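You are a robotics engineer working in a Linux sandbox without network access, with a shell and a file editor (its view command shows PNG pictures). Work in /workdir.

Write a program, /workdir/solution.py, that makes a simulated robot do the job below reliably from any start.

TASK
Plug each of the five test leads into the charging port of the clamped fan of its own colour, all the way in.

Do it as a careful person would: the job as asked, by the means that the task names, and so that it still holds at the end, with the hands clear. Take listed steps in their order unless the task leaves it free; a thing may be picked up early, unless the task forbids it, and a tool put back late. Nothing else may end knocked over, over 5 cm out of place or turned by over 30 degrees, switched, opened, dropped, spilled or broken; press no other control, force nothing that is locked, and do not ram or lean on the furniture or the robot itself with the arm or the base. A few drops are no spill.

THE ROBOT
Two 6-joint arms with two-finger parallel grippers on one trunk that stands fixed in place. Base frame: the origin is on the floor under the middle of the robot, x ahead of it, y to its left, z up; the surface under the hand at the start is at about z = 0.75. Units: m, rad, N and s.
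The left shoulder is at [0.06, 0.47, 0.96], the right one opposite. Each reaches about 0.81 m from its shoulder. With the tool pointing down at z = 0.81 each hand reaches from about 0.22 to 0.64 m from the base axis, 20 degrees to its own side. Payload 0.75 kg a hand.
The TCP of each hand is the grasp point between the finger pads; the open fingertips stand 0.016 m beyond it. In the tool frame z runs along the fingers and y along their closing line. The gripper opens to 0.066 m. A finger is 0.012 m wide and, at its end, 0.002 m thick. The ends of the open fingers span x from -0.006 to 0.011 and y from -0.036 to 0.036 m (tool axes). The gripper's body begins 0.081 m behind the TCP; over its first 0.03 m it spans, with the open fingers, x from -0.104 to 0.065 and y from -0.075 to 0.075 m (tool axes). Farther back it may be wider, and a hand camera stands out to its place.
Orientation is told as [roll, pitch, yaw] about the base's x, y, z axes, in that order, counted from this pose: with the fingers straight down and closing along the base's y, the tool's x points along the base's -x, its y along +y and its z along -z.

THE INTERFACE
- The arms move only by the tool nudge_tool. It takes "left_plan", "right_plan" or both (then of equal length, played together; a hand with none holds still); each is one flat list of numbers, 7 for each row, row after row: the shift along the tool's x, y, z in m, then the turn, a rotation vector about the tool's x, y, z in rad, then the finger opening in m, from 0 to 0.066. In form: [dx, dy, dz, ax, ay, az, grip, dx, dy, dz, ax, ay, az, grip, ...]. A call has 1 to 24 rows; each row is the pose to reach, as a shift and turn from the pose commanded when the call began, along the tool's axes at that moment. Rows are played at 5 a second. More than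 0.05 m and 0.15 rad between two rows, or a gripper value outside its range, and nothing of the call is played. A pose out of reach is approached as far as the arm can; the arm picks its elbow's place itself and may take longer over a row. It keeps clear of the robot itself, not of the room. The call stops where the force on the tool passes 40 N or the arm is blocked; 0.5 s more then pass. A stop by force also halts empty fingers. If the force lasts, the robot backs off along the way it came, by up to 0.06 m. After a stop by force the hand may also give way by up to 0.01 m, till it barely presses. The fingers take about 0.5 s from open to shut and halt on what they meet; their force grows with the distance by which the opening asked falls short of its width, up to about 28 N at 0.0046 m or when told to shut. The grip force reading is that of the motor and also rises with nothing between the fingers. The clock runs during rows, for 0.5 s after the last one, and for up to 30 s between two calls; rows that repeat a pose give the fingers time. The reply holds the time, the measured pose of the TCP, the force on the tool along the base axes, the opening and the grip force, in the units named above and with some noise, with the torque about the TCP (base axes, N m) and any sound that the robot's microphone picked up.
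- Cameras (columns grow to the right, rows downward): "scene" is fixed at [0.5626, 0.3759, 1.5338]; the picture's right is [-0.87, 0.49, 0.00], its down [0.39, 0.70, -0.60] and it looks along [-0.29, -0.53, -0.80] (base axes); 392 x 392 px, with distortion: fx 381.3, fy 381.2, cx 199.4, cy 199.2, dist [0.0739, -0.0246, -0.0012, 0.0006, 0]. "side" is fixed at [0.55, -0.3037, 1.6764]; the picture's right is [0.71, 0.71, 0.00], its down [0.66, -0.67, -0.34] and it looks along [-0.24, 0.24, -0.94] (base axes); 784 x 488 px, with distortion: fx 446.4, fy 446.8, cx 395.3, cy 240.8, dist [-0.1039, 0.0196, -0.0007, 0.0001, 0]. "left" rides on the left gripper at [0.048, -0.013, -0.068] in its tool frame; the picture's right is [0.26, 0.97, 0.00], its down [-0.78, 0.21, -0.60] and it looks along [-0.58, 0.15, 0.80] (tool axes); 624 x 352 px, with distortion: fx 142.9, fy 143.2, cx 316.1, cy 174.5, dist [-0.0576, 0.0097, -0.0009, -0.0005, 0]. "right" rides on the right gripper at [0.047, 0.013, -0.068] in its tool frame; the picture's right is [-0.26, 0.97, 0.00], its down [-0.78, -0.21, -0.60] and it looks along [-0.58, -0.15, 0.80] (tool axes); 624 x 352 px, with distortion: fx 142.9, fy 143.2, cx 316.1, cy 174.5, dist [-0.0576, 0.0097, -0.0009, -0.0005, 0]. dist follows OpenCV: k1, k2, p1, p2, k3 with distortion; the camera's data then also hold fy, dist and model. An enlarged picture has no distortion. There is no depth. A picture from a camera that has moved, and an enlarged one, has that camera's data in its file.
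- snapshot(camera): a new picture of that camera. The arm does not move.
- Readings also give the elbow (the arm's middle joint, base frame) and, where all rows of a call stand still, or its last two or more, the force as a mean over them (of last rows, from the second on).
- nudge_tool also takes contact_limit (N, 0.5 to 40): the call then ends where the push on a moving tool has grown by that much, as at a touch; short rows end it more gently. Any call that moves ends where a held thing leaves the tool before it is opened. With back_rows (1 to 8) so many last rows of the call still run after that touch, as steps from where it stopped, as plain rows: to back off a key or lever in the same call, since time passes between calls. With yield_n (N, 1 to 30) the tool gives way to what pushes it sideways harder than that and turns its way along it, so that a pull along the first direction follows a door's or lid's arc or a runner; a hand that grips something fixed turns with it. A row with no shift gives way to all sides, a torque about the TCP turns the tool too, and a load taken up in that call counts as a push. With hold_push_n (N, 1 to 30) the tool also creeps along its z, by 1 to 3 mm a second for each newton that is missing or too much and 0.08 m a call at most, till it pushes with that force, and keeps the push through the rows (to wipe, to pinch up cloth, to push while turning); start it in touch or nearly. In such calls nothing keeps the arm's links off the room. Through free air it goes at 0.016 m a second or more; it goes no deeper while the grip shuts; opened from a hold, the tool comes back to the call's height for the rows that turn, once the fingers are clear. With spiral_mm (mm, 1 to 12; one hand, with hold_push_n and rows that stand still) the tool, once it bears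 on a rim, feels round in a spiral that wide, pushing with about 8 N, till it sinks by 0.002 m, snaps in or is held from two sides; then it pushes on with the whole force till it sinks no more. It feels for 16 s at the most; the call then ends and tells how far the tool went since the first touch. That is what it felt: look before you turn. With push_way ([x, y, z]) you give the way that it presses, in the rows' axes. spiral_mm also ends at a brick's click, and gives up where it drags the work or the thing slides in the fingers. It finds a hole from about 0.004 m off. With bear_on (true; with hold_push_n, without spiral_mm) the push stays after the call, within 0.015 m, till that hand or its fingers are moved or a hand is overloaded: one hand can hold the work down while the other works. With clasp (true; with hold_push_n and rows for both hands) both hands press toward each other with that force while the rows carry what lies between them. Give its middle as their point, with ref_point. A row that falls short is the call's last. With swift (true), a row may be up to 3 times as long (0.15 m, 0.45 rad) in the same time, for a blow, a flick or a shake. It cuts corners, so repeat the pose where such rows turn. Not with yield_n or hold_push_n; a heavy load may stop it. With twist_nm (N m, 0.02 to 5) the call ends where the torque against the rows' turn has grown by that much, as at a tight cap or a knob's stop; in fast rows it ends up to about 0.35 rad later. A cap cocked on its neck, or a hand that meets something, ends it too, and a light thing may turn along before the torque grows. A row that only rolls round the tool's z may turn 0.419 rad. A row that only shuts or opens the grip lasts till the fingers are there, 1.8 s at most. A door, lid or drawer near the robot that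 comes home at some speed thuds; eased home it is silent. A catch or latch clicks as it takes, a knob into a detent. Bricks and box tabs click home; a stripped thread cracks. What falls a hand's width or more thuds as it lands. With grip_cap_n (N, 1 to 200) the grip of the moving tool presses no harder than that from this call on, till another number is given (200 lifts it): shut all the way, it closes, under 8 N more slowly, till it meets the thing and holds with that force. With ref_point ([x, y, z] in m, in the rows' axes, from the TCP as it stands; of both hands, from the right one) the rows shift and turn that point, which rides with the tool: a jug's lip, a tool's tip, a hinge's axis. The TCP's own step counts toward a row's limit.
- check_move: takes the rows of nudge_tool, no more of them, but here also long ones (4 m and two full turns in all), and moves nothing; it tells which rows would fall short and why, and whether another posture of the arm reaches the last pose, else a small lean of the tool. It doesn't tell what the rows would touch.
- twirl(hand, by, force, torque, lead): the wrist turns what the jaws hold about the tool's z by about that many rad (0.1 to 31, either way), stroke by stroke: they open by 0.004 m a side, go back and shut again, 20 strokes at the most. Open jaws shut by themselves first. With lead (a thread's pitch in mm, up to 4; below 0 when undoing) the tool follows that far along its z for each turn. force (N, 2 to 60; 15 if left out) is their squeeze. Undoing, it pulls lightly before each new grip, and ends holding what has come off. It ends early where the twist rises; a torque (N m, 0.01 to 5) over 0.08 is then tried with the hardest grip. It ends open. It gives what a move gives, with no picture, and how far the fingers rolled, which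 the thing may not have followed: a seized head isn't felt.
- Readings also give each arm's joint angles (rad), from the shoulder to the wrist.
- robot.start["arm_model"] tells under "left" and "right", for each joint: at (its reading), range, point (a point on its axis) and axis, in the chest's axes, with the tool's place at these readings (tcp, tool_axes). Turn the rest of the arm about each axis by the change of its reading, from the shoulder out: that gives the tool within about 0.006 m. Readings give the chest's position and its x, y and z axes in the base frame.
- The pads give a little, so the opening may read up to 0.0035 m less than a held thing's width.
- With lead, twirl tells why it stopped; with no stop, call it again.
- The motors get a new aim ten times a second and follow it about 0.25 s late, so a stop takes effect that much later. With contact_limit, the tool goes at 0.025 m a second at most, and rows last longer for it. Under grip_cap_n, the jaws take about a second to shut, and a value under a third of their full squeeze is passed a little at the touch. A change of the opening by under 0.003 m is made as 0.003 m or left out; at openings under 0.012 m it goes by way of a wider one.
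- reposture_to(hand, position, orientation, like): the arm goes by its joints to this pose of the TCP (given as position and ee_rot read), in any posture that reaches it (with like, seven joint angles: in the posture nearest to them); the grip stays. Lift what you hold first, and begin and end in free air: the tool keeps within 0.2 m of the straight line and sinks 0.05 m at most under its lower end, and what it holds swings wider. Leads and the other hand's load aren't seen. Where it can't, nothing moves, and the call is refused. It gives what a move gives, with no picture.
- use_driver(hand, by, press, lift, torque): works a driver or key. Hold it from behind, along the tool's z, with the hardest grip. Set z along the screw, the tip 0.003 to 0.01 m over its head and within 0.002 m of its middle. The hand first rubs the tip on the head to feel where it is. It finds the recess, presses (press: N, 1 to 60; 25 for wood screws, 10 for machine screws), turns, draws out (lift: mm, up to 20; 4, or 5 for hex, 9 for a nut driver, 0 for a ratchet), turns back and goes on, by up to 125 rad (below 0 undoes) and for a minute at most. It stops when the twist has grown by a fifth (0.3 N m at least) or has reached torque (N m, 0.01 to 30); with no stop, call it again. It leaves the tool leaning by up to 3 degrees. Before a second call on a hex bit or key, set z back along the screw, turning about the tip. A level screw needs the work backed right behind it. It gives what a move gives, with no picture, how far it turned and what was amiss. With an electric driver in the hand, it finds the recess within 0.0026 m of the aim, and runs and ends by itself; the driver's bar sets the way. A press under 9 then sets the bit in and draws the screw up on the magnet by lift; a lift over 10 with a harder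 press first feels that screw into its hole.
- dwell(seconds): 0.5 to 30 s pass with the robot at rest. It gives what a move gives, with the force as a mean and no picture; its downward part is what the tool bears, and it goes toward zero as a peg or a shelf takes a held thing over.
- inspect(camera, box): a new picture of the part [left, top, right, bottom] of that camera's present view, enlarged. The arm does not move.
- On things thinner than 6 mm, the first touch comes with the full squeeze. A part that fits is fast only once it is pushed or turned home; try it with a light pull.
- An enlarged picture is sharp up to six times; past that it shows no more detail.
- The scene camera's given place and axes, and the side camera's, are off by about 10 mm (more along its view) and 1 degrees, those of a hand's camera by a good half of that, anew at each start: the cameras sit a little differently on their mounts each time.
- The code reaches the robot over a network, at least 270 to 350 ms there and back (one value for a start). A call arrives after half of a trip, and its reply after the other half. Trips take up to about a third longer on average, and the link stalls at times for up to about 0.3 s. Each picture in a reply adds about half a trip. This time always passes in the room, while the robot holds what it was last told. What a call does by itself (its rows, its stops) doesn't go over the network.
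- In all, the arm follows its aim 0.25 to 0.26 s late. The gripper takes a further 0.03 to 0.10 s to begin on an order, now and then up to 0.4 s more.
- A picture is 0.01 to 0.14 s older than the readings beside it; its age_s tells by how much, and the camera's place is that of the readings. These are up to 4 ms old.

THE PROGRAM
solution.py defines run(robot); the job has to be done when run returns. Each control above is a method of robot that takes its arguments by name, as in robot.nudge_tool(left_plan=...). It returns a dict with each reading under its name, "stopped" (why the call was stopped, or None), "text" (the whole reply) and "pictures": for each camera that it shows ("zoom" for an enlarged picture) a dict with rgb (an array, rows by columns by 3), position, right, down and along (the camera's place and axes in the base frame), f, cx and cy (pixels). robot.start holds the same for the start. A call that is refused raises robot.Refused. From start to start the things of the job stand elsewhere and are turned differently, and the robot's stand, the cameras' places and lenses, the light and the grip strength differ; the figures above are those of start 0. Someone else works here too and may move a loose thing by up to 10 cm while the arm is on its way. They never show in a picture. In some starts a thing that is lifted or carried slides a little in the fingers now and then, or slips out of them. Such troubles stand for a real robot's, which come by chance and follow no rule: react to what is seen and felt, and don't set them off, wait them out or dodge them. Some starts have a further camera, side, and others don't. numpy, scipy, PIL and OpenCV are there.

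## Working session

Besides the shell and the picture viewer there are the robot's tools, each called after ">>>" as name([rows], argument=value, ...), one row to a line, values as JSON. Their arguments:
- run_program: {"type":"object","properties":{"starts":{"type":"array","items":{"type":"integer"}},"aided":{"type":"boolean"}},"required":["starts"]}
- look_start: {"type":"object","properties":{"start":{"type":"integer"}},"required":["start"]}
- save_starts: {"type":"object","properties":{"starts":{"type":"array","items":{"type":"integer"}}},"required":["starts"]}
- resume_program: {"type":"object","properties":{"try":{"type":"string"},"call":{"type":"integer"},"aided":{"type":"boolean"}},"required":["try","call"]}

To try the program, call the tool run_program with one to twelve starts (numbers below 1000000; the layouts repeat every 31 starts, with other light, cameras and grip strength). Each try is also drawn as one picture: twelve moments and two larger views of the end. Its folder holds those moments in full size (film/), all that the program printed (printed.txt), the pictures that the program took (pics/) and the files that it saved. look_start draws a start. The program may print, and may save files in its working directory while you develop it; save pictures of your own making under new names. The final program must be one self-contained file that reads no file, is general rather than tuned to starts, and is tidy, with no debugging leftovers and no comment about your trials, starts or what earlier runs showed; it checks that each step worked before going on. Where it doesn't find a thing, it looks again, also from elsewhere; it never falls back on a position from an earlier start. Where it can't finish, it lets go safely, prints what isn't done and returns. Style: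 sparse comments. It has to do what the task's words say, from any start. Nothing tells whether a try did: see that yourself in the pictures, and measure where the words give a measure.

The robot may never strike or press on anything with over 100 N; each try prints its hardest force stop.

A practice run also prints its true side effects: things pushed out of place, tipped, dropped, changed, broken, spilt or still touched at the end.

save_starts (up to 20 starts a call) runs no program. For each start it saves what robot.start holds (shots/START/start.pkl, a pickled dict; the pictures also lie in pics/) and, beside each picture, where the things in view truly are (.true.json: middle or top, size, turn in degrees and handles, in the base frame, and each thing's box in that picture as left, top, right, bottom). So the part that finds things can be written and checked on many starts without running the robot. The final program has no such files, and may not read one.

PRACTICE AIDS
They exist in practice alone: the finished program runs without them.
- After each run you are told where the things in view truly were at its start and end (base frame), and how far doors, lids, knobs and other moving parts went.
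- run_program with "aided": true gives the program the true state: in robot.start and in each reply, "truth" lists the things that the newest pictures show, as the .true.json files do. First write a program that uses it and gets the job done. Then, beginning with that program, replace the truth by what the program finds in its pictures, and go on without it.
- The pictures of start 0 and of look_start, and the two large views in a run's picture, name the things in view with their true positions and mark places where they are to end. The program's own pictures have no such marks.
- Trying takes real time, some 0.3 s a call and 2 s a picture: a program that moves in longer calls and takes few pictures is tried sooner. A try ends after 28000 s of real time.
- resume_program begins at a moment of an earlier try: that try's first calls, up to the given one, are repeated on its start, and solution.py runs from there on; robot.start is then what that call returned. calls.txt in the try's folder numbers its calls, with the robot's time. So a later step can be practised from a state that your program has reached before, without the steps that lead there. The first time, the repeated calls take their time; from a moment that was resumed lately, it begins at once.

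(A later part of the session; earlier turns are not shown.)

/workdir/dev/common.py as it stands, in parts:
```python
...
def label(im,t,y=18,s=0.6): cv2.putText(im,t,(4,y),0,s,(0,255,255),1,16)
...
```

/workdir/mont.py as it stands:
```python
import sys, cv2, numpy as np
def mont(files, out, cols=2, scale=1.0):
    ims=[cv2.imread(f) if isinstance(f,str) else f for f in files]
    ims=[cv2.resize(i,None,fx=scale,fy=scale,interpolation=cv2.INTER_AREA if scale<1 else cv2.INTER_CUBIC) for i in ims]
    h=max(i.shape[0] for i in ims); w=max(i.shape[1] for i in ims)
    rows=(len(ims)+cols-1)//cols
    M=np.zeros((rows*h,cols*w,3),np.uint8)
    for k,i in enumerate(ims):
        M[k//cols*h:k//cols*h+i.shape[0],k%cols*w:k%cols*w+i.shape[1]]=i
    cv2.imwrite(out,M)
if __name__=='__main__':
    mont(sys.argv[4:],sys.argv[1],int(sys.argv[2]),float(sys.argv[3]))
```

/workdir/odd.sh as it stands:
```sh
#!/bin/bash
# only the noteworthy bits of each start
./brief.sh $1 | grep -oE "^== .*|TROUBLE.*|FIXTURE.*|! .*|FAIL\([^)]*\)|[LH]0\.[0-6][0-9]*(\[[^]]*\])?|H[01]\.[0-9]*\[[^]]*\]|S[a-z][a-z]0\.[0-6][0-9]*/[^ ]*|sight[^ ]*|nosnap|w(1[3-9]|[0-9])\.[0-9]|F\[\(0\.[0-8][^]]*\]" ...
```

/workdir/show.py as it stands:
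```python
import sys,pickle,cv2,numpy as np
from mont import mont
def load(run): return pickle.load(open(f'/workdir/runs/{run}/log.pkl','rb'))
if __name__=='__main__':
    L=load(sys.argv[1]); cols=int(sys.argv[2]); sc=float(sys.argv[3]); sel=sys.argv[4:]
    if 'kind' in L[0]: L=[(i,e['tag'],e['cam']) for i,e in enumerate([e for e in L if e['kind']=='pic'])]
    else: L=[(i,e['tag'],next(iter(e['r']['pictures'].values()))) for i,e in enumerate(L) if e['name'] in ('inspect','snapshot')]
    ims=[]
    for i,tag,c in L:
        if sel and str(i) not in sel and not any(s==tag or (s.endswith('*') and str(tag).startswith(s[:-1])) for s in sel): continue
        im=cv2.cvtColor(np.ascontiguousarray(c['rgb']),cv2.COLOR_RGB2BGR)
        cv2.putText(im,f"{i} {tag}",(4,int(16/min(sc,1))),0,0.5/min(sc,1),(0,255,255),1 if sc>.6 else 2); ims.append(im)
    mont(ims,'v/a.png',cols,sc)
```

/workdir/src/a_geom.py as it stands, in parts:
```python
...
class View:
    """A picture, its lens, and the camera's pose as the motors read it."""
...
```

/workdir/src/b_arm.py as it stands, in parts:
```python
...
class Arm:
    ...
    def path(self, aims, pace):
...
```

>>> run_program(starts=[93,94,95,96,97,98,99,100,101,102,103,104], aided=true)

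```text
start 93: the program ran to its end; ended at 532 s after 327 calls; force stops 0; side effects: none; picture: runs/040_start93/film.png
truly, at the start (base frame, m): black test lead middle [0.352, 0.086, 0.753]; black plug middle [0.348, 0.068, 0.754], turned -86.0 degrees; pink test lead middle [0.351, -0.006, 0.753]; pink plug middle [0.348, -0.033, 0.754], turned -86.0 degrees; white test lead middle [0.351, -0.095, 0.753]; white plug middle [0.348, -0.134, 0.754], turned -94.0 degrees; blue test lead middle [0.355, -0.18, 0.753]; blue plug middle [0.36, -0.218, 0.754], turned -90.0 degrees; yellow test lead middle [0.359, -0.237, 0.753]; yellow plug middle [0.376, -0.251, 0.754], turned -93.0 degrees
truly, at the end (base frame, m): black test lead middle [0.371, 0.034, 0.79]; black plug middle [0.391, -0.02, 0.817], turned -90.0 degrees; pink test lead middle [0.38, 0.05, 0.784]; pink plug middle [0.391, 0.06, 0.817], turned -90.0 degrees; white test lead middle [0.37, -0.127, 0.786]; white plug middle [0.391, -0.18, 0.817], turned -90.0 degrees; blue test lead middle [0.37, -0.207, 0.789]; blue plug middle [0.391, -0.26, 0.817], turned -90.0 degrees; yellow test lead middle [0.391, -0.16, 0.773]; yellow plug middle [0.391, -0.1, 0.817], turned -90.0 degrees
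All five leads are plugged in.

start 94: the program ran to its end; ended at 504 s after 323 calls; force stops 0; side effects: none; picture: runs/040_start94/film.png
truly, at the start (base frame, m): black test lead middle [0.306, 0.114, 0.753]; black plug middle [0.315, 0.078, 0.754], turned -89.0 degrees; pink test lead middle [0.314, 0.054, 0.753]; pink plug middle [0.34, 0.047, 0.754], turned -84.0 degrees; white test lead middle [0.305, -0.041, 0.753]; white plug middle [0.313, -0.068, 0.754], turned -84.0 degrees; blue test lead middle [0.297, -0.122, 0.753]; blue plug middle [0.279, -0.158, 0.754], turned -89.0 degrees; yellow test lead middle [0.313, -0.184, 0.753]; yellow plug middle [0.336, -0.195, 0.754], turned -90.0 degrees
truly, at the end (base frame, m): black test lead middle [0.32, 0.084, 0.788]; black plug middle [0.341, 0.03, 0.817], turned -90.0 degrees; pink test lead middle [0.33, 0.103, 0.779]; pink plug middle [0.341, 0.11, 0.817], turned -90.0 degrees; white test lead middle [0.32, -0.077, 0.787]; white plug middle [0.341, -0.13, 0.817], turned -91.0 degrees; blue test lead middle [0.32, -0.153, 0.789]; blue plug middle [0.341, -0.21, 0.817], turned -90.0 degrees; yellow test lead middle [0.34, -0.11, 0.771]; yellow plug middle [0.341, -0.05, 0.817], turned -90.0 degrees
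All five leads are plugged in.

start 95: the program ran to its end; ended at 489 s after 315 calls; force stops 0; side effects: none; picture: runs/040_start95/film.png
truly, at the start (base frame, m): black test lead middle [0.348, 0.163, 0.753]; black plug middle [0.333, 0.122, 0.754], turned -92.0 degrees; pink test lead middle [0.364, 0.099, 0.753]; pink plug middle [0.391, 0.093, 0.754], turned -91.0 degrees; white test lead middle [0.347, 0.015, 0.753]; white plug middle [0.327, -0.016, 0.754], turned -90.0 degrees; blue test lead middle [0.351, -0.059, 0.753]; blue plug middle [0.346, -0.089, 0.754], turned -95.0 degrees; yellow test lead middle [0.348, -0.14, 0.753]; yellow plug middle [0.334, -0.172, 0.754], turned -96.0 degrees
truly, at the end (base frame, m): black test lead middle [0.371, 0.135, 0.787]; black plug middle [0.391, 0.08, 0.818], turned -90.0 degrees; pink test lead middle [0.373, 0.141, 0.781]; pink plug middle [0.391, 0.16, 0.817], turned -90.0 degrees; white test lead middle [0.371, -0.023, 0.79]; white plug middle [0.391, -0.08, 0.817], turned -90.0 degrees; blue test lead middle [0.371, -0.106, 0.791]; blue plug middle [0.391, -0.16, 0.817], turned -90.0 degrees; yellow test lead middle [0.391, -0.059, 0.775]; yellow plug middle [0.391, 0.0, 0.817], turned -90.0 degrees
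All five leads are plugged in.

start 96: the program ran to its end; ended at 499 s after 325 calls; force stops 0; side effects: none; picture: runs/040_start96/film.png
truly, at the start (base frame, m): black test lead middle [0.413, 0.131, 0.753]; black plug middle [0.436, 0.109, 0.754], turned -90.0 degrees; pink test lead middle [0.41, 0.054, 0.753]; pink plug middle [0.427, 0.033, 0.754], turned -91.0 degrees; white test lead middle [0.397, -0.018, 0.753]; white plug middle [0.37, -0.034, 0.754], turned -88.0 degrees; blue test lead middle [0.4, -0.119, 0.753]; blue plug middle [0.391, -0.157, 0.754], turned -96.0 degrees; yellow test lead middle [0.402, -0.197, 0.753]; yellow plug middle [0.403, -0.225, 0.754], turned -87.0 degrees
truly, at the end (base frame, m): black test lead middle [0.419, 0.085, 0.787]; black plug middle [0.441, 0.03, 0.817], turned -90.0 degrees; pink test lead middle [0.43, 0.103, 0.78]; pink plug middle [0.441, 0.11, 0.817], turned -90.0 degrees; white test lead middle [0.421, -0.072, 0.789]; white plug middle [0.441, -0.13, 0.817], turned -90.0 degrees; blue test lead middle [0.421, -0.156, 0.79]; blue plug middle [0.441, -0.21, 0.817], turned -90.0 degrees; yellow test lead middle [0.44, -0.11, 0.774]; yellow plug middle [0.441, -0.05, 0.817], turned -90.0 degrees
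All five leads are plugged in.

start 97: the program ran to its end; ended at 486 s after 320 calls; force stops 0; side effects: none; picture: runs/040_start97/film.png
truly, at the start (base frame, m): black test lead middle [0.401, 0.178, 0.753]; black plug middle [0.397, 0.153, 0.754], turned -87.0 degrees; pink test lead middle [0.409, 0.112, 0.753]; pink plug middle [0.419, 0.093, 0.754], turned -94.0 degrees; white test lead middle [0.411, 0.025, 0.753]; white plug middle [0.43, 0.0, 0.754], turned -95.0 degrees; blue test lead middle [0.415, -0.078, 0.753]; blue plug middle [0.444, -0.113, 0.754], turned -95.0 degrees; yellow test lead middle [0.412, -0.147, 0.753]; yellow plug middle [0.434, -0.167, 0.754], turned -84.0 degrees
truly, at the end (base frame, m): black test lead middle [0.421, 0.134, 0.79]; black plug middle [0.441, 0.08, 0.817], turned -90.0 degrees; pink test lead middle [0.43, 0.153, 0.781]; pink plug middle [0.441, 0.16, 0.817], turned -90.0 degrees; white test lead middle [0.419, -0.027, 0.784]; white plug middle [0.441, -0.08, 0.817], turned -90.0 degrees; blue test lead middle [0.419, -0.105, 0.784]; blue plug middle [0.441, -0.16, 0.817], turned -90.0 degrees; yellow test lead middle [0.442, -0.058, 0.772]; yellow plug middle [0.441, 0.0, 0.817], turned -90.0 degrees
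All five leads are plugged in.

start 98: the program ran to its end; ended at 1400 s after 895 calls; force stops 0; side effects: none; picture: runs/040_start98/film.png
truly, at the start (base frame, m): black test lead middle [0.398, 0.222, 0.753]; black plug middle [0.384, 0.189, 0.754], turned -91.0 degrees; pink test lead middle [0.4, 0.162, 0.753]; pink plug middle [0.386, 0.141, 0.754], turned -95.0 degrees; white test lead middle [0.398, 0.066, 0.753]; white plug middle [0.385, 0.033, 0.754], turned -94.0 degrees; blue test lead middle [0.401, -0.006, 0.753]; blue plug middle [0.394, -0.029, 0.754], turned -90.0 degrees; yellow test lead middle [0.412, -0.113, 0.753]; yellow plug middle [0.434, -0.142, 0.754], turned -83.0 degrees
truly, at the end (base frame, m): black test lead middle [0.421, 0.185, 0.792]; black plug middle [0.44, 0.13, 0.818], turned -89.0 degrees; pink test lead middle [0.43, 0.2, 0.784]; pink plug middle [0.441, 0.21, 0.817], turned -90.0 degrees; white test lead middle [0.42, 0.025, 0.788]; white plug middle [0.441, -0.03, 0.817], turned -90.0 degrees; blue test lead middle [0.421, -0.056, 0.789]; blue plug middle [0.441, -0.11, 0.816], turned -90.0 degrees; yellow test lead middle [0.442, -0.008, 0.773]; yellow plug middle [0.441, 0.05, 0.817], turned -90.0 degrees
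yellow lead: the plug sits badly in the fingers
yellow lead: the hand was stopped
yellow lead: the hand was stopped
yellow lead: the hand was stopped
yellow lead: the plug sits badly in the fingers
All five leads are plugged in.

start 99: the program ran to its end; ended at 511 s after 325 calls; force stops 0; side effects: none; picture: runs/040_start99/film.png
truly, at the start (base frame, m): black test lead middle [0.356, 0.219, 0.753]; black plug middle [0.366, 0.188, 0.754], turned -91.0 degrees; pink test lead middle [0.351, 0.161, 0.753]; pink plug middle [0.342, 0.137, 0.754], turned -97.0 degrees; white test lead middle [0.348, 0.082, 0.753]; white plug middle [0.325, 0.061, 0.754], turned -94.0 degrees; blue test lead middle [0.368, -0.033, 0.753]; blue plug middle [0.4, -0.062, 0.754], turned -85.0 degrees; yellow test lead middle [0.347, -0.107, 0.753]; yellow plug middle [0.331, -0.142, 0.754], turned -83.0 degrees
truly, at the end (base frame, m): black test lead middle [0.37, 0.183, 0.789]; black plug middle [0.391, 0.13, 0.817], turned -90.0 degrees; pink test lead middle [0.38, 0.2, 0.785]; pink plug middle [0.391, 0.21, 0.817], turned -90.0 degrees; white test lead middle [0.372, 0.028, 0.791]; white plug middle [0.391, -0.03, 0.817], turned -90.0 degrees; blue test lead middle [0.369, -0.054, 0.787]; blue plug middle [0.391, -0.11, 0.817], turned -90.0 degrees; yellow test lead middle [0.39, -0.01, 0.776]; yellow plug middle [0.391, 0.05, 0.817], turned -90.0 degrees
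All five leads are plugged in.

start 100: the program ran to its end; ended at 470 s after 317 calls; force stops 0; side effects: none; picture: runs/040_start100/film.png
truly, at the start (base frame, m): black test lead middle [0.297, 0.117, 0.753]; black plug middle [0.276, 0.078, 0.754], turned -93.0 degrees; pink test lead middle [0.31, 0.045, 0.753]; pink plug middle [0.329, 0.021, 0.754], turned -89.0 degrees; white test lead middle [0.313, -0.02, 0.753]; white plug middle [0.333, -0.037, 0.754], turned -89.0 degrees; blue test lead middle [0.302, -0.112, 0.753]; blue plug middle [0.302, -0.139, 0.754], turned -92.0 degrees; yellow test lead middle [0.317, -0.229, 0.753]; yellow plug middle [0.345, -0.27, 0.754], turned -86.0 degrees
truly, at the end (base frame, m): black test lead middle [0.32, 0.087, 0.789]; black plug middle [0.341, 0.03, 0.817], turned -90.0 degrees; pink test lead middle [0.329, 0.102, 0.779]; pink plug middle [0.341, 0.11, 0.817], turned -90.0 degrees; white test lead middle [0.319, -0.076, 0.785]; white plug middle [0.341, -0.13, 0.817], turned -90.0 degrees; blue test lead middle [0.321, -0.157, 0.789]; blue plug middle [0.341, -0.21, 0.817], turned -90.0 degrees; yellow test lead middle [0.341, -0.109, 0.773]; yellow plug middle [0.341, -0.05, 0.817], turned -90.0 degrees
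All five leads are plugged in.

start 101: the program ran to its end; ended at 482 s after 314 calls; force stops 0; side effects: none; picture: runs/040_start101/film.png
truly, at the start (base frame, m): black test lead middle [0.352, 0.166, 0.753]; black plug middle [0.352, 0.131, 0.754], turned -89.0 degrees; pink test lead middle [0.347, 0.106, 0.753]; pink plug middle [0.323, 0.088, 0.754], turned -83.0 degrees; white test lead middle [0.348, 0.011, 0.753]; white plug middle [0.335, -0.016, 0.754], turned -82.0 degrees; blue test lead middle [0.346, -0.066, 0.753]; blue plug middle [0.322, -0.093, 0.754], turned -83.0 degrees; yellow test lead middle [0.354, -0.149, 0.753]; yellow plug middle [0.361, -0.178, 0.754], turned -88.0 degrees
truly, at the end (base frame, m): black test lead middle [0.371, 0.133, 0.788]; black plug middle [0.391, 0.08, 0.817], turned -90.0 degrees; pink test lead middle [0.383, 0.15, 0.783]; pink plug middle [0.391, 0.16, 0.817], turned -90.0 degrees; white test lead middle [0.371, -0.025, 0.788]; white plug middle [0.391, -0.08, 0.817], turned -90.0 degrees; blue test lead middle [0.371, -0.101, 0.791]; blue plug middle [0.391, -0.16, 0.817], turned -90.0 degrees; yellow test lead middle [0.389, -0.06, 0.773]; yellow plug middle [0.391, 0.0, 0.817], turned -90.0 degrees
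All five leads are plugged in.

start 102: the program ran to its end; ended at 33 s after 20 calls; force stops 0; side effects: none; picture: runs/040_start102/film.png
truly, at the start (base frame, m): black test lead middle [0.363, 0.166, 0.753]; black plug middle [0.389, 0.138, 0.754], turned -89.0 degrees; pink test lead middle [0.361, 0.097, 0.753]; pink plug middle [0.38, 0.069, 0.754], turned -94.0 degrees; white test lead middle [0.353, 0.021, 0.753]; white plug middle [0.355, -0.005, 0.754], turned -93.0 degrees; blue test lead middle [0.368, -0.045, 0.753]; blue plug middle [0.391, -0.062, 0.754], turned -91.0 degrees; yellow test lead middle [0.367, -0.122, 0.753]; yellow plug middle [0.391, -0.142, 0.754], turned -96.0 degrees
truly, at the end (base frame, m): black test lead middle [0.363, 0.166, 0.753]; black plug middle [0.389, 0.138, 0.754], turned -89.0 degrees; pink test lead middle [0.361, 0.097, 0.753]; pink plug middle [0.38, 0.069, 0.754], turned -94.0 degrees; white test lead middle [0.353, 0.021, 0.753]; white plug middle [0.355, -0.005, 0.754], turned -93.0 degrees; blue test lead middle [0.368, -0.045, 0.753]; blue plug middle [0.391, -0.062, 0.754], turned -91.0 degrees; yellow test lead middle [0.367, -0.122, 0.753]; yellow plug middle [0.391, -0.142, 0.754], turned -96.0 degrees
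Stopped: the fans were not found
Not plugged in: pink, yellow, blue, white, black

start 103: the program ran to its end; ended at 488 s after 319 calls; force stops 0; side effects: none; picture: runs/040_start103/film.png
truly, at the start (base frame, m): black test lead middle [0.356, 0.212, 0.753]; black plug middle [0.365, 0.172, 0.754], turned -95.0 degrees; pink test lead middle [0.346, 0.152, 0.753]; pink plug middle [0.32, 0.129, 0.754], turned -87.0 degrees; white test lead middle [0.366, 0.051, 0.753]; white plug middle [0.396, 0.023, 0.754], turned -86.0 degrees; blue test lead middle [0.364, -0.034, 0.753]; blue plug middle [0.389, -0.069, 0.754], turned -90.0 degrees; yellow test lead middle [0.349, -0.089, 0.753]; yellow plug middle [0.34, -0.117, 0.754], turned -95.0 degrees
truly, at the end (base frame, m): black test lead middle [0.37, 0.183, 0.787]; black plug middle [0.391, 0.13, 0.817], turned -90.0 degrees; pink test lead middle [0.383, 0.2, 0.783]; pink plug middle [0.391, 0.21, 0.817], turned -90.0 degrees; white test lead middle [0.369, 0.025, 0.785]; white plug middle [0.391, -0.03, 0.817], turned -90.0 degrees; blue test lead middle [0.37, -0.056, 0.786]; blue plug middle [0.391, -0.11, 0.817], turned -90.0 degrees; yellow test lead middle [0.389, -0.01, 0.774]; yellow plug middle [0.391, 0.05, 0.817], turned -90.0 degrees
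All five leads are plugged in.

start 104: the program ran to its end; ended at 490 s after 320 calls; force stops 0; side effects: none; picture: runs/040_start104/film.png
truly, at the start (base frame, m): black test lead middle [0.35, 0.174, 0.753]; black plug middle [0.344, 0.145, 0.754], turned -88.0 degrees; pink test lead middle [0.347, 0.094, 0.753]; pink plug middle [0.327, 0.064, 0.754], turned -86.0 degrees; white test lead middle [0.352, 0.017, 0.753]; white plug middle [0.352, -0.015, 0.754], turned -95.0 degrees; blue test lead middle [0.357, -0.07, 0.753]; blue plug middle [0.37, -0.103, 0.754], turned -95.0 degrees; yellow test lead middle [0.354, -0.132, 0.753]; yellow plug middle [0.355, -0.147, 0.754], turned -85.0 degrees
truly, at the end (base frame, m): black test lead middle [0.371, 0.134, 0.789]; black plug middle [0.391, 0.08, 0.817], turned -90.0 degrees; pink test lead middle [0.382, 0.15, 0.784]; pink plug middle [0.391, 0.16, 0.817], turned -90.0 degrees; white test lead middle [0.371, -0.028, 0.788]; white plug middle [0.391, -0.08, 0.817], turned -90.0 degrees; blue test lead middle [0.37, -0.107, 0.788]; blue plug middle [0.391, -0.16, 0.817], turned -90.0 degrees; yellow test lead middle [0.391, -0.059, 0.774]; yellow plug middle [0.391, 0.0, 0.817], turned -90.0 degrees
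All five leads are plugged in.
```

```bash
cd /workdir; ./odd.sh 040 | cut -c1-900; cat runs/040_start102/full.txt; python3 show.py 040_start102 3 0.75
```

```text
040_start100 FAIL(0.8,2.5,-0.3) 
040_start101 
040_start102 FIXTURE MISSED None  FIXTURE MISSED None  FIXTURE MISSED None  FIXTURE MISSED None  FIXTURE MISSED None  FIXTURE MISSED None 
040_start103 
040_start104 
040_start93 
040_start94 sightFalse[-0.20.3] 
040_start95 Sbl0.65/1.5 sightFalse[-0.30.1] FAIL(0.5,-1.4,-0.6) 
040_start96 L0.62 H0.51[dx3 dz-0 p11] 
040_start97 Sbl0.68/1.1 
040_start98 FAIL(0.8,0.8,-0.5) sightFalse[-0.10.6] sightFalse[-0.-0.5] FAIL(-0.2,0.9,-1.3) FAIL(1.2,-0.3,-0.3) FAIL(-0.9,1.4,0.1) FAIL(-1.9,-0.1,-0.3) FAIL(-1.1,0.3,0.3) FAIL(-0.9,1.1,0.5) FAIL(-1.0,0.9,-0.6) FAIL(-0.9,1.4,-0.2) FAIL(-1.1,0.2,-0.3) TROUBLE yellow the plug sits badly in the fingers  sightFalse[0.8-0.3] ! travel right hand out of reach, approached as far as the arm can: row 2 (row 2: joint 6 at its end (1 is at  ! travel right hand out of reach, approached as far as the arm can: row 1 (row 1: joint 6 at its end (1 is at  ! travel right hand out of reach, approached as far as the arm can: row 1 (row 1: joint 6 at its end (1 is at  ! travel right hand out of reach, approached as far as the arm can: row 1 (row 1: joint 6 at its end (1 is at  ! travel right hand out of reach, approached as far as the arm can: row 1 (row 1: joint 6 at its end (1 is at  ! travel right hand out o
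040_start99 H0.68 
[7] fingers [np.float64(0.94)] [ -2.5  -0.  -12.6  -1.7   2.1  -1.2]
[9] FIXTURE MISSED None
[11] FIXTURE MISSED None
[13] FIXTURE MISSED None
[15] FIXTURE MISSED None
[17] FIXTURE MISSED None
[19] FIXTURE MISSED None
```

View /workdir/v/a.png

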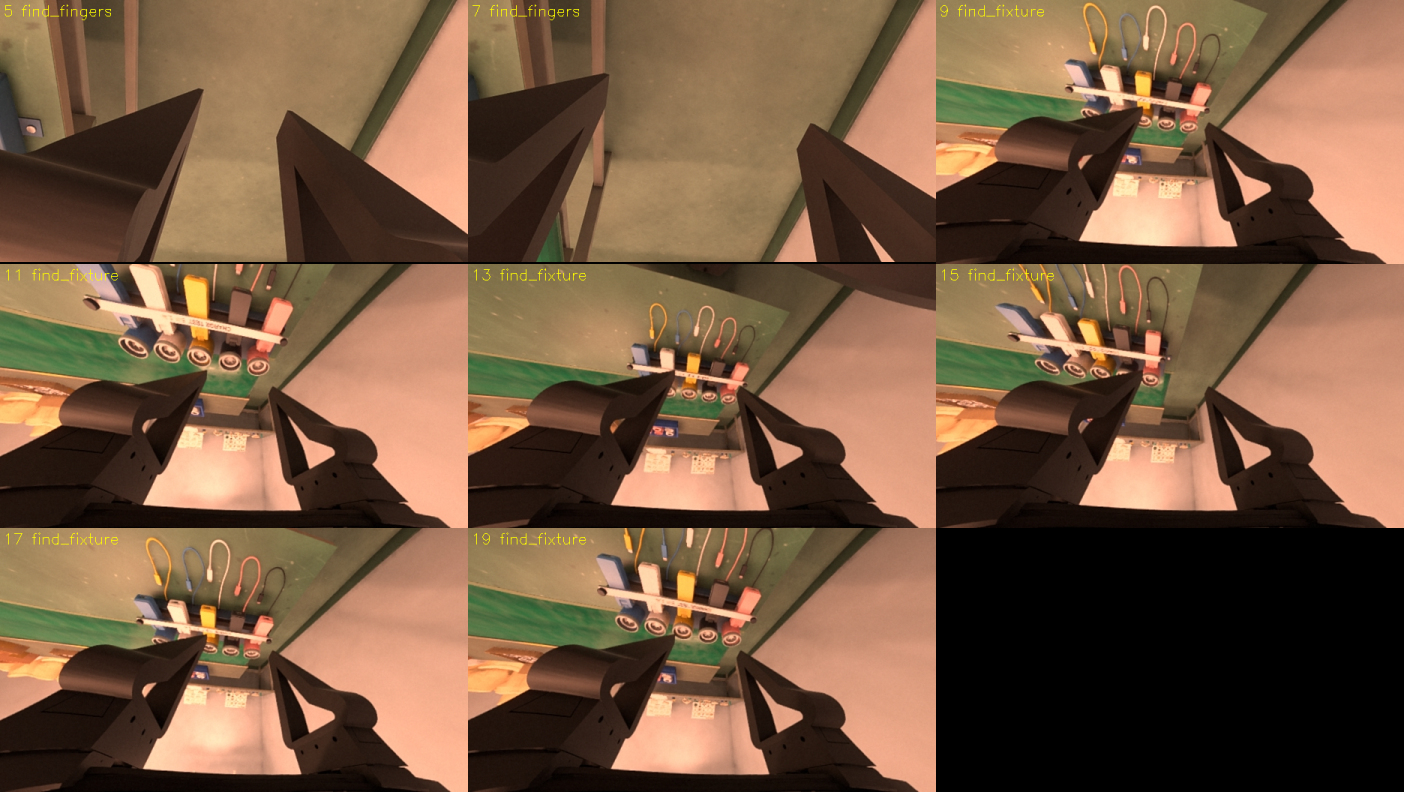

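```bash
cd /workdir; ls shots | sort -n | tr '\n' ' '; echo; du -sh shots; df -h /workdir | tail -1; cat dev/common.py; cat dev/t_cast2.py; cat dev/t_fans.py; cat mont.py
```

```text
0 1 2 3 4 5 6 7 8 9 10 11 31 32 33 34 35 36 37 38 39 40 41 42 62 63 64 65 66 67 68 69 
134M	shots
/dev/vda        252G  8.8G   73G  11% /
import sys,glob,pickle,time
sys.path.insert(0,'/workdir')
for _f in sorted(glob.glob('/workdir/src/*.py')): exec(compile(open(_f).read(),_f,'exec'))
from show import load
from mont import mont
np.set_printoptions(precision=4,suppress=True,linewidth=170)
def readpose(r,side): return pose(Rotation.from_euler('xyz',r[side+'_ee_rot']).as_matrix()@FINGERS_DOWN,r[side+'_position'])
def bgr(v,gamma=1.0): return cv2.cvtColor((255*(np.clip(v.rgb if hasattr(v,'rgb') else v,0,255)/255)**gamma).astype(np.uint8),cv2.COLOR_RGB2BGR)
def poly(im,uv,col=(0,0,255),closed=True): cv2.polylines(im,[np.round(np.asarray(uv)*16).astype(np.int32)],closed,col,1,16,4)
def dots(im,uv,col=(0,0,255),r=1):
    for p in np.reshape(uv,(-1,2)): cv2.circle(im,tuple(np.round(p*16).astype(int).tolist()),int(r*16),col,-1,16,4)
def label(im,t,y=18,s=0.6): cv2.putText(im,t,(4,y),0,s,(0,255,255),1,16)
_s=open('/workdir/dev/rec.py').read(); exec(_s[:_s.index('_look = Arm.look')])
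def pics(run,tags=None):
    return [(i,e) for i,e in enumerate(load(run)) if e['name'] in ('inspect','snapshot') and (tags is None or e['tag'] in tags)]
def pview(e): return View(next(iter(e['r']['pictures'].values())))
def state(run,name='state.pkl'):
    st=undump(open(f'/workdir/runs/{run}/{name}','rb').read()); P=[pview(e) for i,e in pics(run)]
    def fill(o):
        if isinstance(o,View):
            for p in P:
                if np.allclose(p.read,o.read,atol=1e-7) and np.allclose(p.c,o.c) and np.allclose(p.f,o.f): o.rgb=p.rgb; P.remove(p); break
        elif isinstance(o,(list,tuple)):
            for x in o: fill(x)
    for v in st.values(): fill(v)
    if 'S' in st: st['S'].arm=st['A']
    return st
def draw_plug(v,T,blockers=(),k=2,size=(460,540),gamma=1.0):
    im=cv2.resize(bgr(v,gamma),None,fx=k,fy=k,interpolation=cv2.INTER_CUBIC); p,n=plug_edges(v,T,4); uv=v.project(apply(T,p))
    dots(im,uv[clear_of(blockers,uv,2)]*k+(k-1)/2,(0,0,255),1)
    return cv2.getRectSubPix(im,size,tuple(map(float,v.project(apply(T,(-.016,0,0)))*k)))
def shots(runs,tags):
    import os
    for run in runs:
        f=f'/workdir/runs/{run}/ctx.pkl'; C=pickle.load(open(f,'rb')) if os.path.exists(f) else {}
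        P0=load(run)[0]['r']['pictures']; cast={s:colour_cast(View(P0[s]).rgb) for s in ('left','right') if s in P0}
        for i,e in pics(run,tags):
            c=C.get(i) or e.get('ctx')
            if c is None: continue
            v=pview(e); v.rgb=balanced(v.rgb,cast.get(e['kw']['camera'],np.zeros(3))); v.width=c['width']; c=dict(c,run=run,i=i,view=v,truth=e['r'].get('truth'),tag=e['tag']); yield c
_ORG={}
def origin(run):
    if run not in _ORG:
        for e in load(run):
            t=tru(e['r'].get('truth'),'white test lead')
            if t: g=max(t['corners'],key=lambda p:p[0]); _ORG[run]=np.array([g[0]-.05,g[1]-.02,.8165]); break
    return _ORG[run]
def true_plug(c,colour):
    t=tru(c['truth'],colour+' plug')
    if t: return pose(turn(np.radians(t['yaw']+90)*Z),np.array(t['centre'])-origin(c['run']))@pose(position=-PLUG_MIDDLE)
def allruns(*pre): return sorted(os.path.basename(os.path.dirname(f)) for p in pre for f in glob.glob(f'/workdir/runs/{p}*/log.pkl'))
import os
from dev.common import *
import collections
def cast(v):
    t=tones(cv2.blur(v.rgb,(3,3)),np.median(v.rgb[...,1]))
    green=(t[...,0]+t[...,1]<-.15)&(t[...,0]<-.04)&(t[...,1]<.03)&(t[...,2]>-.3)
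    return np.median(t[green],0)[:2]-[-.23,-.125]
R=collections.defaultdict(list)
for run in allruns(*sys.argv[1:]):
    C={}
    for i,e in pics(run,['find_fixture']): C[e['kw']['camera']]=cast(pview(e))
    print(run,{k:v.round(2) for k,v in C.items()})
    for c in shots([run],['scan']):
        if not c['truth'] or c['side'] not in C: continue
        t=TableMap(c['view'],c['camera'],c['mount'],[]); rgb,uv=top_view(c['view'],c['camera'],t.xs,t.ys,0.005-PORT_HEIGHT)
        pts=np.stack(np.broadcast_arrays(t.xs[:,None],t.ys,0),-1); work=t.seen&(pts[...,0]>-.12)&(np.abs(pts[...,1])<.25)
        level=np.median(rgb[work,1]); tone=tones(rgb,level)
        R['mat'].append((run[-1]+c['side'][0],*np.median(tone[work],0),*C[c['side']]))
        for sc,col,p in t.plugs(list(COLOURS)):
            tp=true_plug(c,col); m=apply(p,PLUG_MIDDLE)
            if tp is None or tp[2,3]>-.03 or norm((apply(tp,PLUG_MIDDLE)-m)[:2])>.008 or sc<.3: continue
            i,j=np.searchsorted(t.xs,m[0]),np.searchsorted(t.ys,m[1])
            R[col].append((run[-1]+c['side'][0],*np.median(tone[i-4:i+5,j-2:j+3].reshape(-1,3),0),*C[c['side']]))
for col,rows in R.items():
    G=collections.defaultdict(list)
    for r in rows: G[r[0]].append(r[1:])
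    A=np.array([np.median(g,0) for g in G.values()])
    print(col,len(A),'raw',A[:,:3].min(0).round(2),A[:,:3].max(0).round(2),A[:,:2].std(0).round(3),'bal',(A[:,:2]-A[:,3:]).min(0).round(2),(A[:,:2]-A[:,3:]).max(0).round(2),(A[:,:2]-A[:,3:]).std(0).round(3),'slope',[round(float(np.polyfit(A[:,3+k],A[:,k],1)[0]),2) for k in (0,1)])
from dev.common import *
out=[]
for run in allruns(*sys.argv[1:]):
    L=load(run); P0=L[0]['r']['pictures']
    for i,e in pics(run,['find_fixture']):
        s=e['kw']['camera']; v=pview(e); v.rgb=balanced(v.rgb,colour_cast(View(P0[s]).rgb)); v.width=e['r'].get(s+'_width',.066)
        mount=inverse(readpose(L[0]['r'],s))@View(P0[s]).read
        f=find_fans(v,v.read,mount); out.append((f[2] if f else 0,run[-7:],s[0],f and ''.join(c[2] for c in f[0])))
print(sorted((round(float(a),2),*b) for a,*b in out)[:16]); print(len(out),set(o[3] for o in out))
import sys, cv2, numpy as np
def mont(files, out, cols=2, scale=1.0):
    ims=[cv2.imread(f) if isinstance(f,str) else f for f in files]
    ims=[cv2.resize(i,None,fx=scale,fy=scale,interpolation=cv2.INTER_AREA if scale<1 else cv2.INTER_CUBIC) for i in ims]
    h=max(i.shape[0] for i in ims); w=max(i.shape[1] for i in ims)
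    rows=(len(ims)+cols-1)//cols
    M=np.zeros((rows*h,cols*w,3),np.uint8)
    for k,i in enumerate(ims):
        M[k//cols*h:k//cols*h+i.shape[0],k%cols*w:k%cols*w+i.shape[1]]=i
    cv2.imwrite(out,M)
if __name__=='__main__':
    mont(sys.argv[4:],sys.argv[1],int(sys.argv[2]),float(sys.argv[3]))
```

>>> save_starts(starts=[124,125,126,127,128,129,130,131,132,133,134,135,136,137,138,139,140,141,142,143])

```text
shots/124: start.pkl, pics/000_scene.true.json, pics/000_right.true.json, pics/000_left.true.json, pics/000_side.true.json
shots/125: start.pkl, pics/000_scene.true.json, pics/000_right.true.json, pics/000_left.true.json, pics/000_side.true.json
shots/126: start.pkl, pics/000_scene.true.json, pics/000_right.true.json, pics/000_left.true.json, pics/000_side.true.json
shots/127: start.pkl, pics/000_scene.true.json, pics/000_right.true.json, pics/000_left.true.json, pics/000_side.true.json
shots/128: start.pkl, pics/000_scene.true.json, pics/000_right.true.json, pics/000_left.true.json, pics/000_side.true.json
shots/129: start.pkl, pics/000_scene.true.json, pics/000_right.true.json, pics/000_left.true.json, pics/000_side.true.json
shots/130: start.pkl, pics/000_scene.true.json, pics/000_right.true.json, pics/000_left.true.json, pics/000_side.true.json
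shots/131: start.pkl, pics/000_scene.true.json, pics/000_right.true.json, pics/000_left.true.json, pics/000_side.true.json
shots/132: start.pkl, pics/000_scene.true.json, pics/000_right.true.json, pics/000_left.true.json, pics/000_side.true.json
shots/133: start.pkl, pics/000_scene.true.json, pics/000_right.true.json, pics/000_left.true.json, pics/000_side.true.json
shots/134: start.pkl, pics/000_scene.true.json, pics/000_right.true.json, pics/000_left.true.json, pics/000_side.true.json
shots/135: start.pkl, pics/000_scene.true.json, pics/000_right.true.json, pics/000_left.true.json, pics/000_side.true.json
shots/136: start.pkl, pics/000_scene.true.json, pics/000_right.true.json, pics/000_left.true.json, pics/000_side.true.json
shots/137: start.pkl, pics/000_scene.true.json, pics/000_right.true.json, pics/000_left.true.json, pics/000_side.true.json
shots/138: start.pkl, pics/000_scene.true.json, pics/000_right.true.json, pics/000_left.true.json, pics/000_side.true.json
shots/139: start.pkl, pics/000_scene.true.json, pics/000_right.true.json, pics/000_left.true.json, pics/000_side.true.json
shots/140: start.pkl, pics/000_scene.true.json, pics/000_right.true.json, pics/000_left.true.json, pics/000_side.true.json
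shots/141: start.pkl, pics/000_scene.true.json, pics/000_right.true.json, pics/000_left.true.json, pics/000_side.true.json
shots/142: start.pkl, pics/000_scene.true.json, pics/000_right.true.json, pics/000_left.true.json, pics/000_side.true.json
shots/143: start.pkl, pics/000_scene.true.json, pics/000_right.true.json, pics/000_left.true.json, pics/000_side.true.json
```

>>> save_starts(starts=[155,156,157,158,159,160,161,162,163,164,165,166,167,168,169,170,171,172,173,174])

```text
shots/155: start.pkl, pics/000_scene.true.json, pics/000_right.true.json, pics/000_left.true.json, pics/000_side.true.json
shots/156: start.pkl, pics/000_scene.true.json, pics/000_right.true.json, pics/000_left.true.json, pics/000_side.true.json
shots/157: start.pkl, pics/000_scene.true.json, pics/000_right.true.json, pics/000_left.true.json, pics/000_side.true.json
shots/158: start.pkl, pics/000_scene.true.json, pics/000_right.true.json, pics/000_left.true.json, pics/000_side.true.json
shots/159: start.pkl, pics/000_scene.true.json, pics/000_right.true.json, pics/000_left.true.json, pics/000_side.true.json
shots/160: start.pkl, pics/000_scene.true.json, pics/000_right.true.json, pics/000_left.true.json, pics/000_side.true.json
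shots/161: start.pkl, pics/000_scene.true.json, pics/000_right.true.json, pics/000_left.true.json, pics/000_side.true.json
shots/162: start.pkl, pics/000_scene.true.json, pics/000_right.true.json, pics/000_left.true.json, pics/000_side.true.json
shots/163: start.pkl, pics/000_scene.true.json, pics/000_right.true.json, pics/000_left.true.json, pics/000_side.true.json
shots/164: start.pkl, pics/000_scene.true.json, pics/000_right.true.json, pics/000_left.true.json, pics/000_side.true.json
shots/165: start.pkl, pics/000_scene.true.json, pics/000_right.true.json, pics/000_left.true.json, pics/000_side.true.json
shots/166: start.pkl, pics/000_scene.true.json, pics/000_right.true.json, pics/000_left.true.json, pics/000_side.true.json
shots/167: start.pkl, pics/000_scene.true.json, pics/000_right.true.json, pics/000_left.true.json, pics/000_side.true.json
shots/168: start.pkl, pics/000_scene.true.json, pics/000_right.true.json, pics/000_left.true.json, pics/000_side.true.json
shots/169: start.pkl, pics/000_scene.true.json, pics/000_right.true.json, pics/000_left.true.json, pics/000_side.true.json
shots/170: start.pkl, pics/000_scene.true.json, pics/000_right.true.json, pics/000_left.true.json, pics/000_side.true.json
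shots/171: start.pkl, pics/000_scene.true.json, pics/000_right.true.json, pics/000_left.true.json, pics/000_side.true.json
shots/172: start.pkl, pics/000_scene.true.json, pics/000_right.true.json, pics/000_left.true.json, pics/000_side.true.json
shots/173: start.pkl, pics/000_scene.true.json, pics/000_right.true.json, pics/000_left.true.json, pics/000_side.true.json
shots/174: start.pkl, pics/000_scene.true.json, pics/000_right.true.json, pics/000_left.true.json, pics/000_side.true.json
```

>>> save_starts(starts=[186,187,188,189,190,191,192,193,194,195,196,197,198,199,200,201,202,203,204,205])

```text
shots/186: start.pkl, pics/000_scene.true.json, pics/000_right.true.json, pics/000_left.true.json, pics/000_side.true.json
shots/187: start.pkl, pics/000_scene.true.json, pics/000_right.true.json, pics/000_left.true.json, pics/000_side.true.json
shots/188: start.pkl, pics/000_scene.true.json, pics/000_right.true.json, pics/000_left.true.json, pics/000_side.true.json
shots/189: start.pkl, pics/000_scene.true.json, pics/000_right.true.json, pics/000_left.true.json, pics/000_side.true.json
shots/190: start.pkl, pics/000_scene.true.json, pics/000_right.true.json, pics/000_left.true.json, pics/000_side.true.json
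shots/191: start.pkl, pics/000_scene.true.json, pics/000_right.true.json, pics/000_left.true.json, pics/000_side.true.json
shots/192: start.pkl, pics/000_scene.true.json, pics/000_right.true.json, pics/000_left.true.json, pics/000_side.true.json
shots/193: start.pkl, pics/000_scene.true.json, pics/000_right.true.json, pics/000_left.true.json, pics/000_side.true.json
shots/194: start.pkl, pics/000_scene.true.json, pics/000_right.true.json, pics/000_left.true.json, pics/000_side.true.json
shots/195: start.pkl, pics/000_scene.true.json, pics/000_right.true.json, pics/000_left.true.json, pics/000_side.true.json
shots/196: start.pkl, pics/000_scene.true.json, pics/000_right.true.json, pics/000_left.true.json, pics/000_side.true.json
shots/197: start.pkl, pics/000_scene.true.json, pics/000_right.true.json, pics/000_left.true.json, pics/000_side.true.json
shots/198: start.pkl, pics/000_scene.true.json, pics/000_right.true.json, pics/000_left.true.json, pics/000_side.true.json
shots/199: start.pkl, pics/000_scene.true.json, pics/000_right.true.json, pics/000_left.true.json, pics/000_side.true.json
shots/200: start.pkl, pics/000_scene.true.json, pics/000_right.true.json, pics/000_left.true.json, pics/000_side.true.json
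shots/201: start.pkl, pics/000_scene.true.json, pics/000_right.true.json, pics/000_left.true.json, pics/000_side.true.json
shots/202: start.pkl, pics/000_scene.true.json, pics/000_right.true.json, pics/000_left.true.json, pics/000_side.true.json
shots/203: start.pkl, pics/000_scene.true.json, pics/000_right.true.json, pics/000_left.true.json, pics/000_side.true.json
shots/204: start.pkl, pics/000_scene.true.json, pics/000_right.true.json, pics/000_left.true.json, pics/000_side.true.json
shots/205: start.pkl, pics/000_scene.true.json, pics/000_right.true.json, pics/000_left.true.json, pics/000_side.true.json
```

>>> save_starts(starts=[217,218,219,220,221,222,223,224,225,226,227,228,229,230,231,232,233,234,235,236])

```text
shots/217: start.pkl, pics/000_scene.true.json, pics/000_right.true.json, pics/000_left.true.json, pics/000_side.true.json
shots/218: start.pkl, pics/000_scene.true.json, pics/000_right.true.json, pics/000_left.true.json, pics/000_side.true.json
shots/219: start.pkl, pics/000_scene.true.json, pics/000_right.true.json, pics/000_left.true.json, pics/000_side.true.json
shots/220: start.pkl, pics/000_scene.true.json, pics/000_right.true.json, pics/000_left.true.json, pics/000_side.true.json
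shots/221: start.pkl, pics/000_scene.true.json, pics/000_right.true.json, pics/000_left.true.json, pics/000_side.true.json
shots/222: start.pkl, pics/000_scene.true.json, pics/000_right.true.json, pics/000_left.true.json, pics/000_side.true.json
shots/223: start.pkl, pics/000_scene.true.json, pics/000_right.true.json, pics/000_left.true.json, pics/000_side.true.json
shots/224: start.pkl, pics/000_scene.true.json, pics/000_right.true.json, pics/000_left.true.json, pics/000_side.true.json
shots/225: start.pkl, pics/000_scene.true.json, pics/000_right.true.json, pics/000_left.true.json, pics/000_side.true.json
shots/226: start.pkl, pics/000_scene.true.json, pics/000_right.true.json, pics/000_left.true.json, pics/000_side.true.json
shots/227: start.pkl, pics/000_scene.true.json, pics/000_right.true.json, pics/000_left.true.json, pics/000_side.true.json
shots/228: start.pkl, pics/000_scene.true.json, pics/000_right.true.json, pics/000_left.true.json, pics/000_side.true.json
shots/229: start.pkl, pics/000_scene.true.json, pics/000_right.true.json, pics/000_left.true.json, pics/000_side.true.json
shots/230: start.pkl, pics/000_scene.true.json, pics/000_right.true.json, pics/000_left.true.json, pics/000_side.true.json
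shots/231: start.pkl, pics/000_scene.true.json, pics/000_right.true.json, pics/000_left.true.json, pics/000_side.true.json
shots/232: start.pkl, pics/000_scene.true.json, pics/000_right.true.json, pics/000_left.true.json, pics/000_side.true.json
shots/233: start.pkl, pics/000_scene.true.json, pics/000_right.true.json, pics/000_left.true.json, pics/000_side.true.json
shots/234: start.pkl, pics/000_scene.true.json, pics/000_right.true.json, pics/000_left.true.json, pics/000_side.true.json
shots/235: start.pkl, pics/000_scene.true.json, pics/000_right.true.json, pics/000_left.true.json, pics/000_side.true.json
shots/236: start.pkl, pics/000_scene.true.json, pics/000_right.true.json, pics/000_left.true.json, pics/000_side.true.json
```

>>> save_starts(starts=[248,249,250,251,252,253,254,255,256,257,258,259,260,261,262,263,264,265,266,267])

```text
shots/248: start.pkl, pics/000_scene.true.json, pics/000_right.true.json, pics/000_left.true.json, pics/000_side.true.json
shots/249: start.pkl, pics/000_scene.true.json, pics/000_right.true.json, pics/000_left.true.json, pics/000_side.true.json
shots/250: start.pkl, pics/000_scene.true.json, pics/000_right.true.json, pics/000_left.true.json, pics/000_side.true.json
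shots/251: start.pkl, pics/000_scene.true.json, pics/000_right.true.json, pics/000_left.true.json, pics/000_side.true.json
shots/252: start.pkl, pics/000_scene.true.json, pics/000_right.true.json, pics/000_left.true.json, pics/000_side.true.json
shots/253: start.pkl, pics/000_scene.true.json, pics/000_right.true.json, pics/000_left.true.json, pics/000_side.true.json
shots/254: start.pkl, pics/000_scene.true.json, pics/000_right.true.json, pics/000_left.true.json, pics/000_side.true.json
shots/255: start.pkl, pics/000_scene.true.json, pics/000_right.true.json, pics/000_left.true.json, pics/000_side.true.json
shots/256: start.pkl, pics/000_scene.true.json, pics/000_right.true.json, pics/000_left.true.json, pics/000_side.true.json
shots/257: start.pkl, pics/000_scene.true.json, pics/000_right.true.json, pics/000_left.true.json, pics/000_side.true.json
shots/258: start.pkl, pics/000_scene.true.json, pics/000_right.true.json, pics/000_left.true.json, pics/000_side.true.json
shots/259: start.pkl, pics/000_scene.true.json, pics/000_right.true.json, pics/000_left.true.json, pics/000_side.true.json
shots/260: start.pkl, pics/000_scene.true.json, pics/000_right.true.json, pics/000_left.true.json, pics/000_side.true.json
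shots/261: start.pkl, pics/000_scene.true.json, pics/000_right.true.json, pics/000_left.true.json, pics/000_side.true.json
shots/262: start.pkl, pics/000_scene.true.json, pics/000_right.true.json, pics/000_left.true.json, pics/000_side.true.json
shots/263: start.pkl, pics/000_scene.true.json, pics/000_right.true.json, pics/000_left.true.json, pics/000_side.true.json
shots/264: start.pkl, pics/000_scene.true.json, pics/000_right.true.json, pics/000_left.true.json, pics/000_side.true.json
shots/265: start.pkl, pics/000_scene.true.json, pics/000_right.true.json, pics/000_left.true.json, pics/000_side.true.json
shots/266: start.pkl, pics/000_scene.true.json, pics/000_right.true.json, pics/000_left.true.json, pics/000_side.true.json
shots/267: start.pkl, pics/000_scene.true.json, pics/000_right.true.json, pics/000_left.true.json, pics/000_side.true.json
```

```bash
cd /workdir; cat > dev/t_light.py <<'E'
from dev.common import *
ims=[]
ids=sorted(int(os.path.basename(d)) for d in glob.glob('shots/*'))
ids=[i for i in ids if i>=124]
for n in ids:
    P=pickle.load(open(f'shots/{n}/start.pkl','rb'))['pictures']
    im=np.vstack([cv2.resize(bgr(View(P[s]))[:200,100:520],(140,66),interpolation=cv2.INTER_AREA) for s in ('left','right')]); label(im,str(n),12,.4); ims.append(im)
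mont(ims,'v/a.png',11,1)
E
python3 -m dev.t_light
```

```text
(no output)
```

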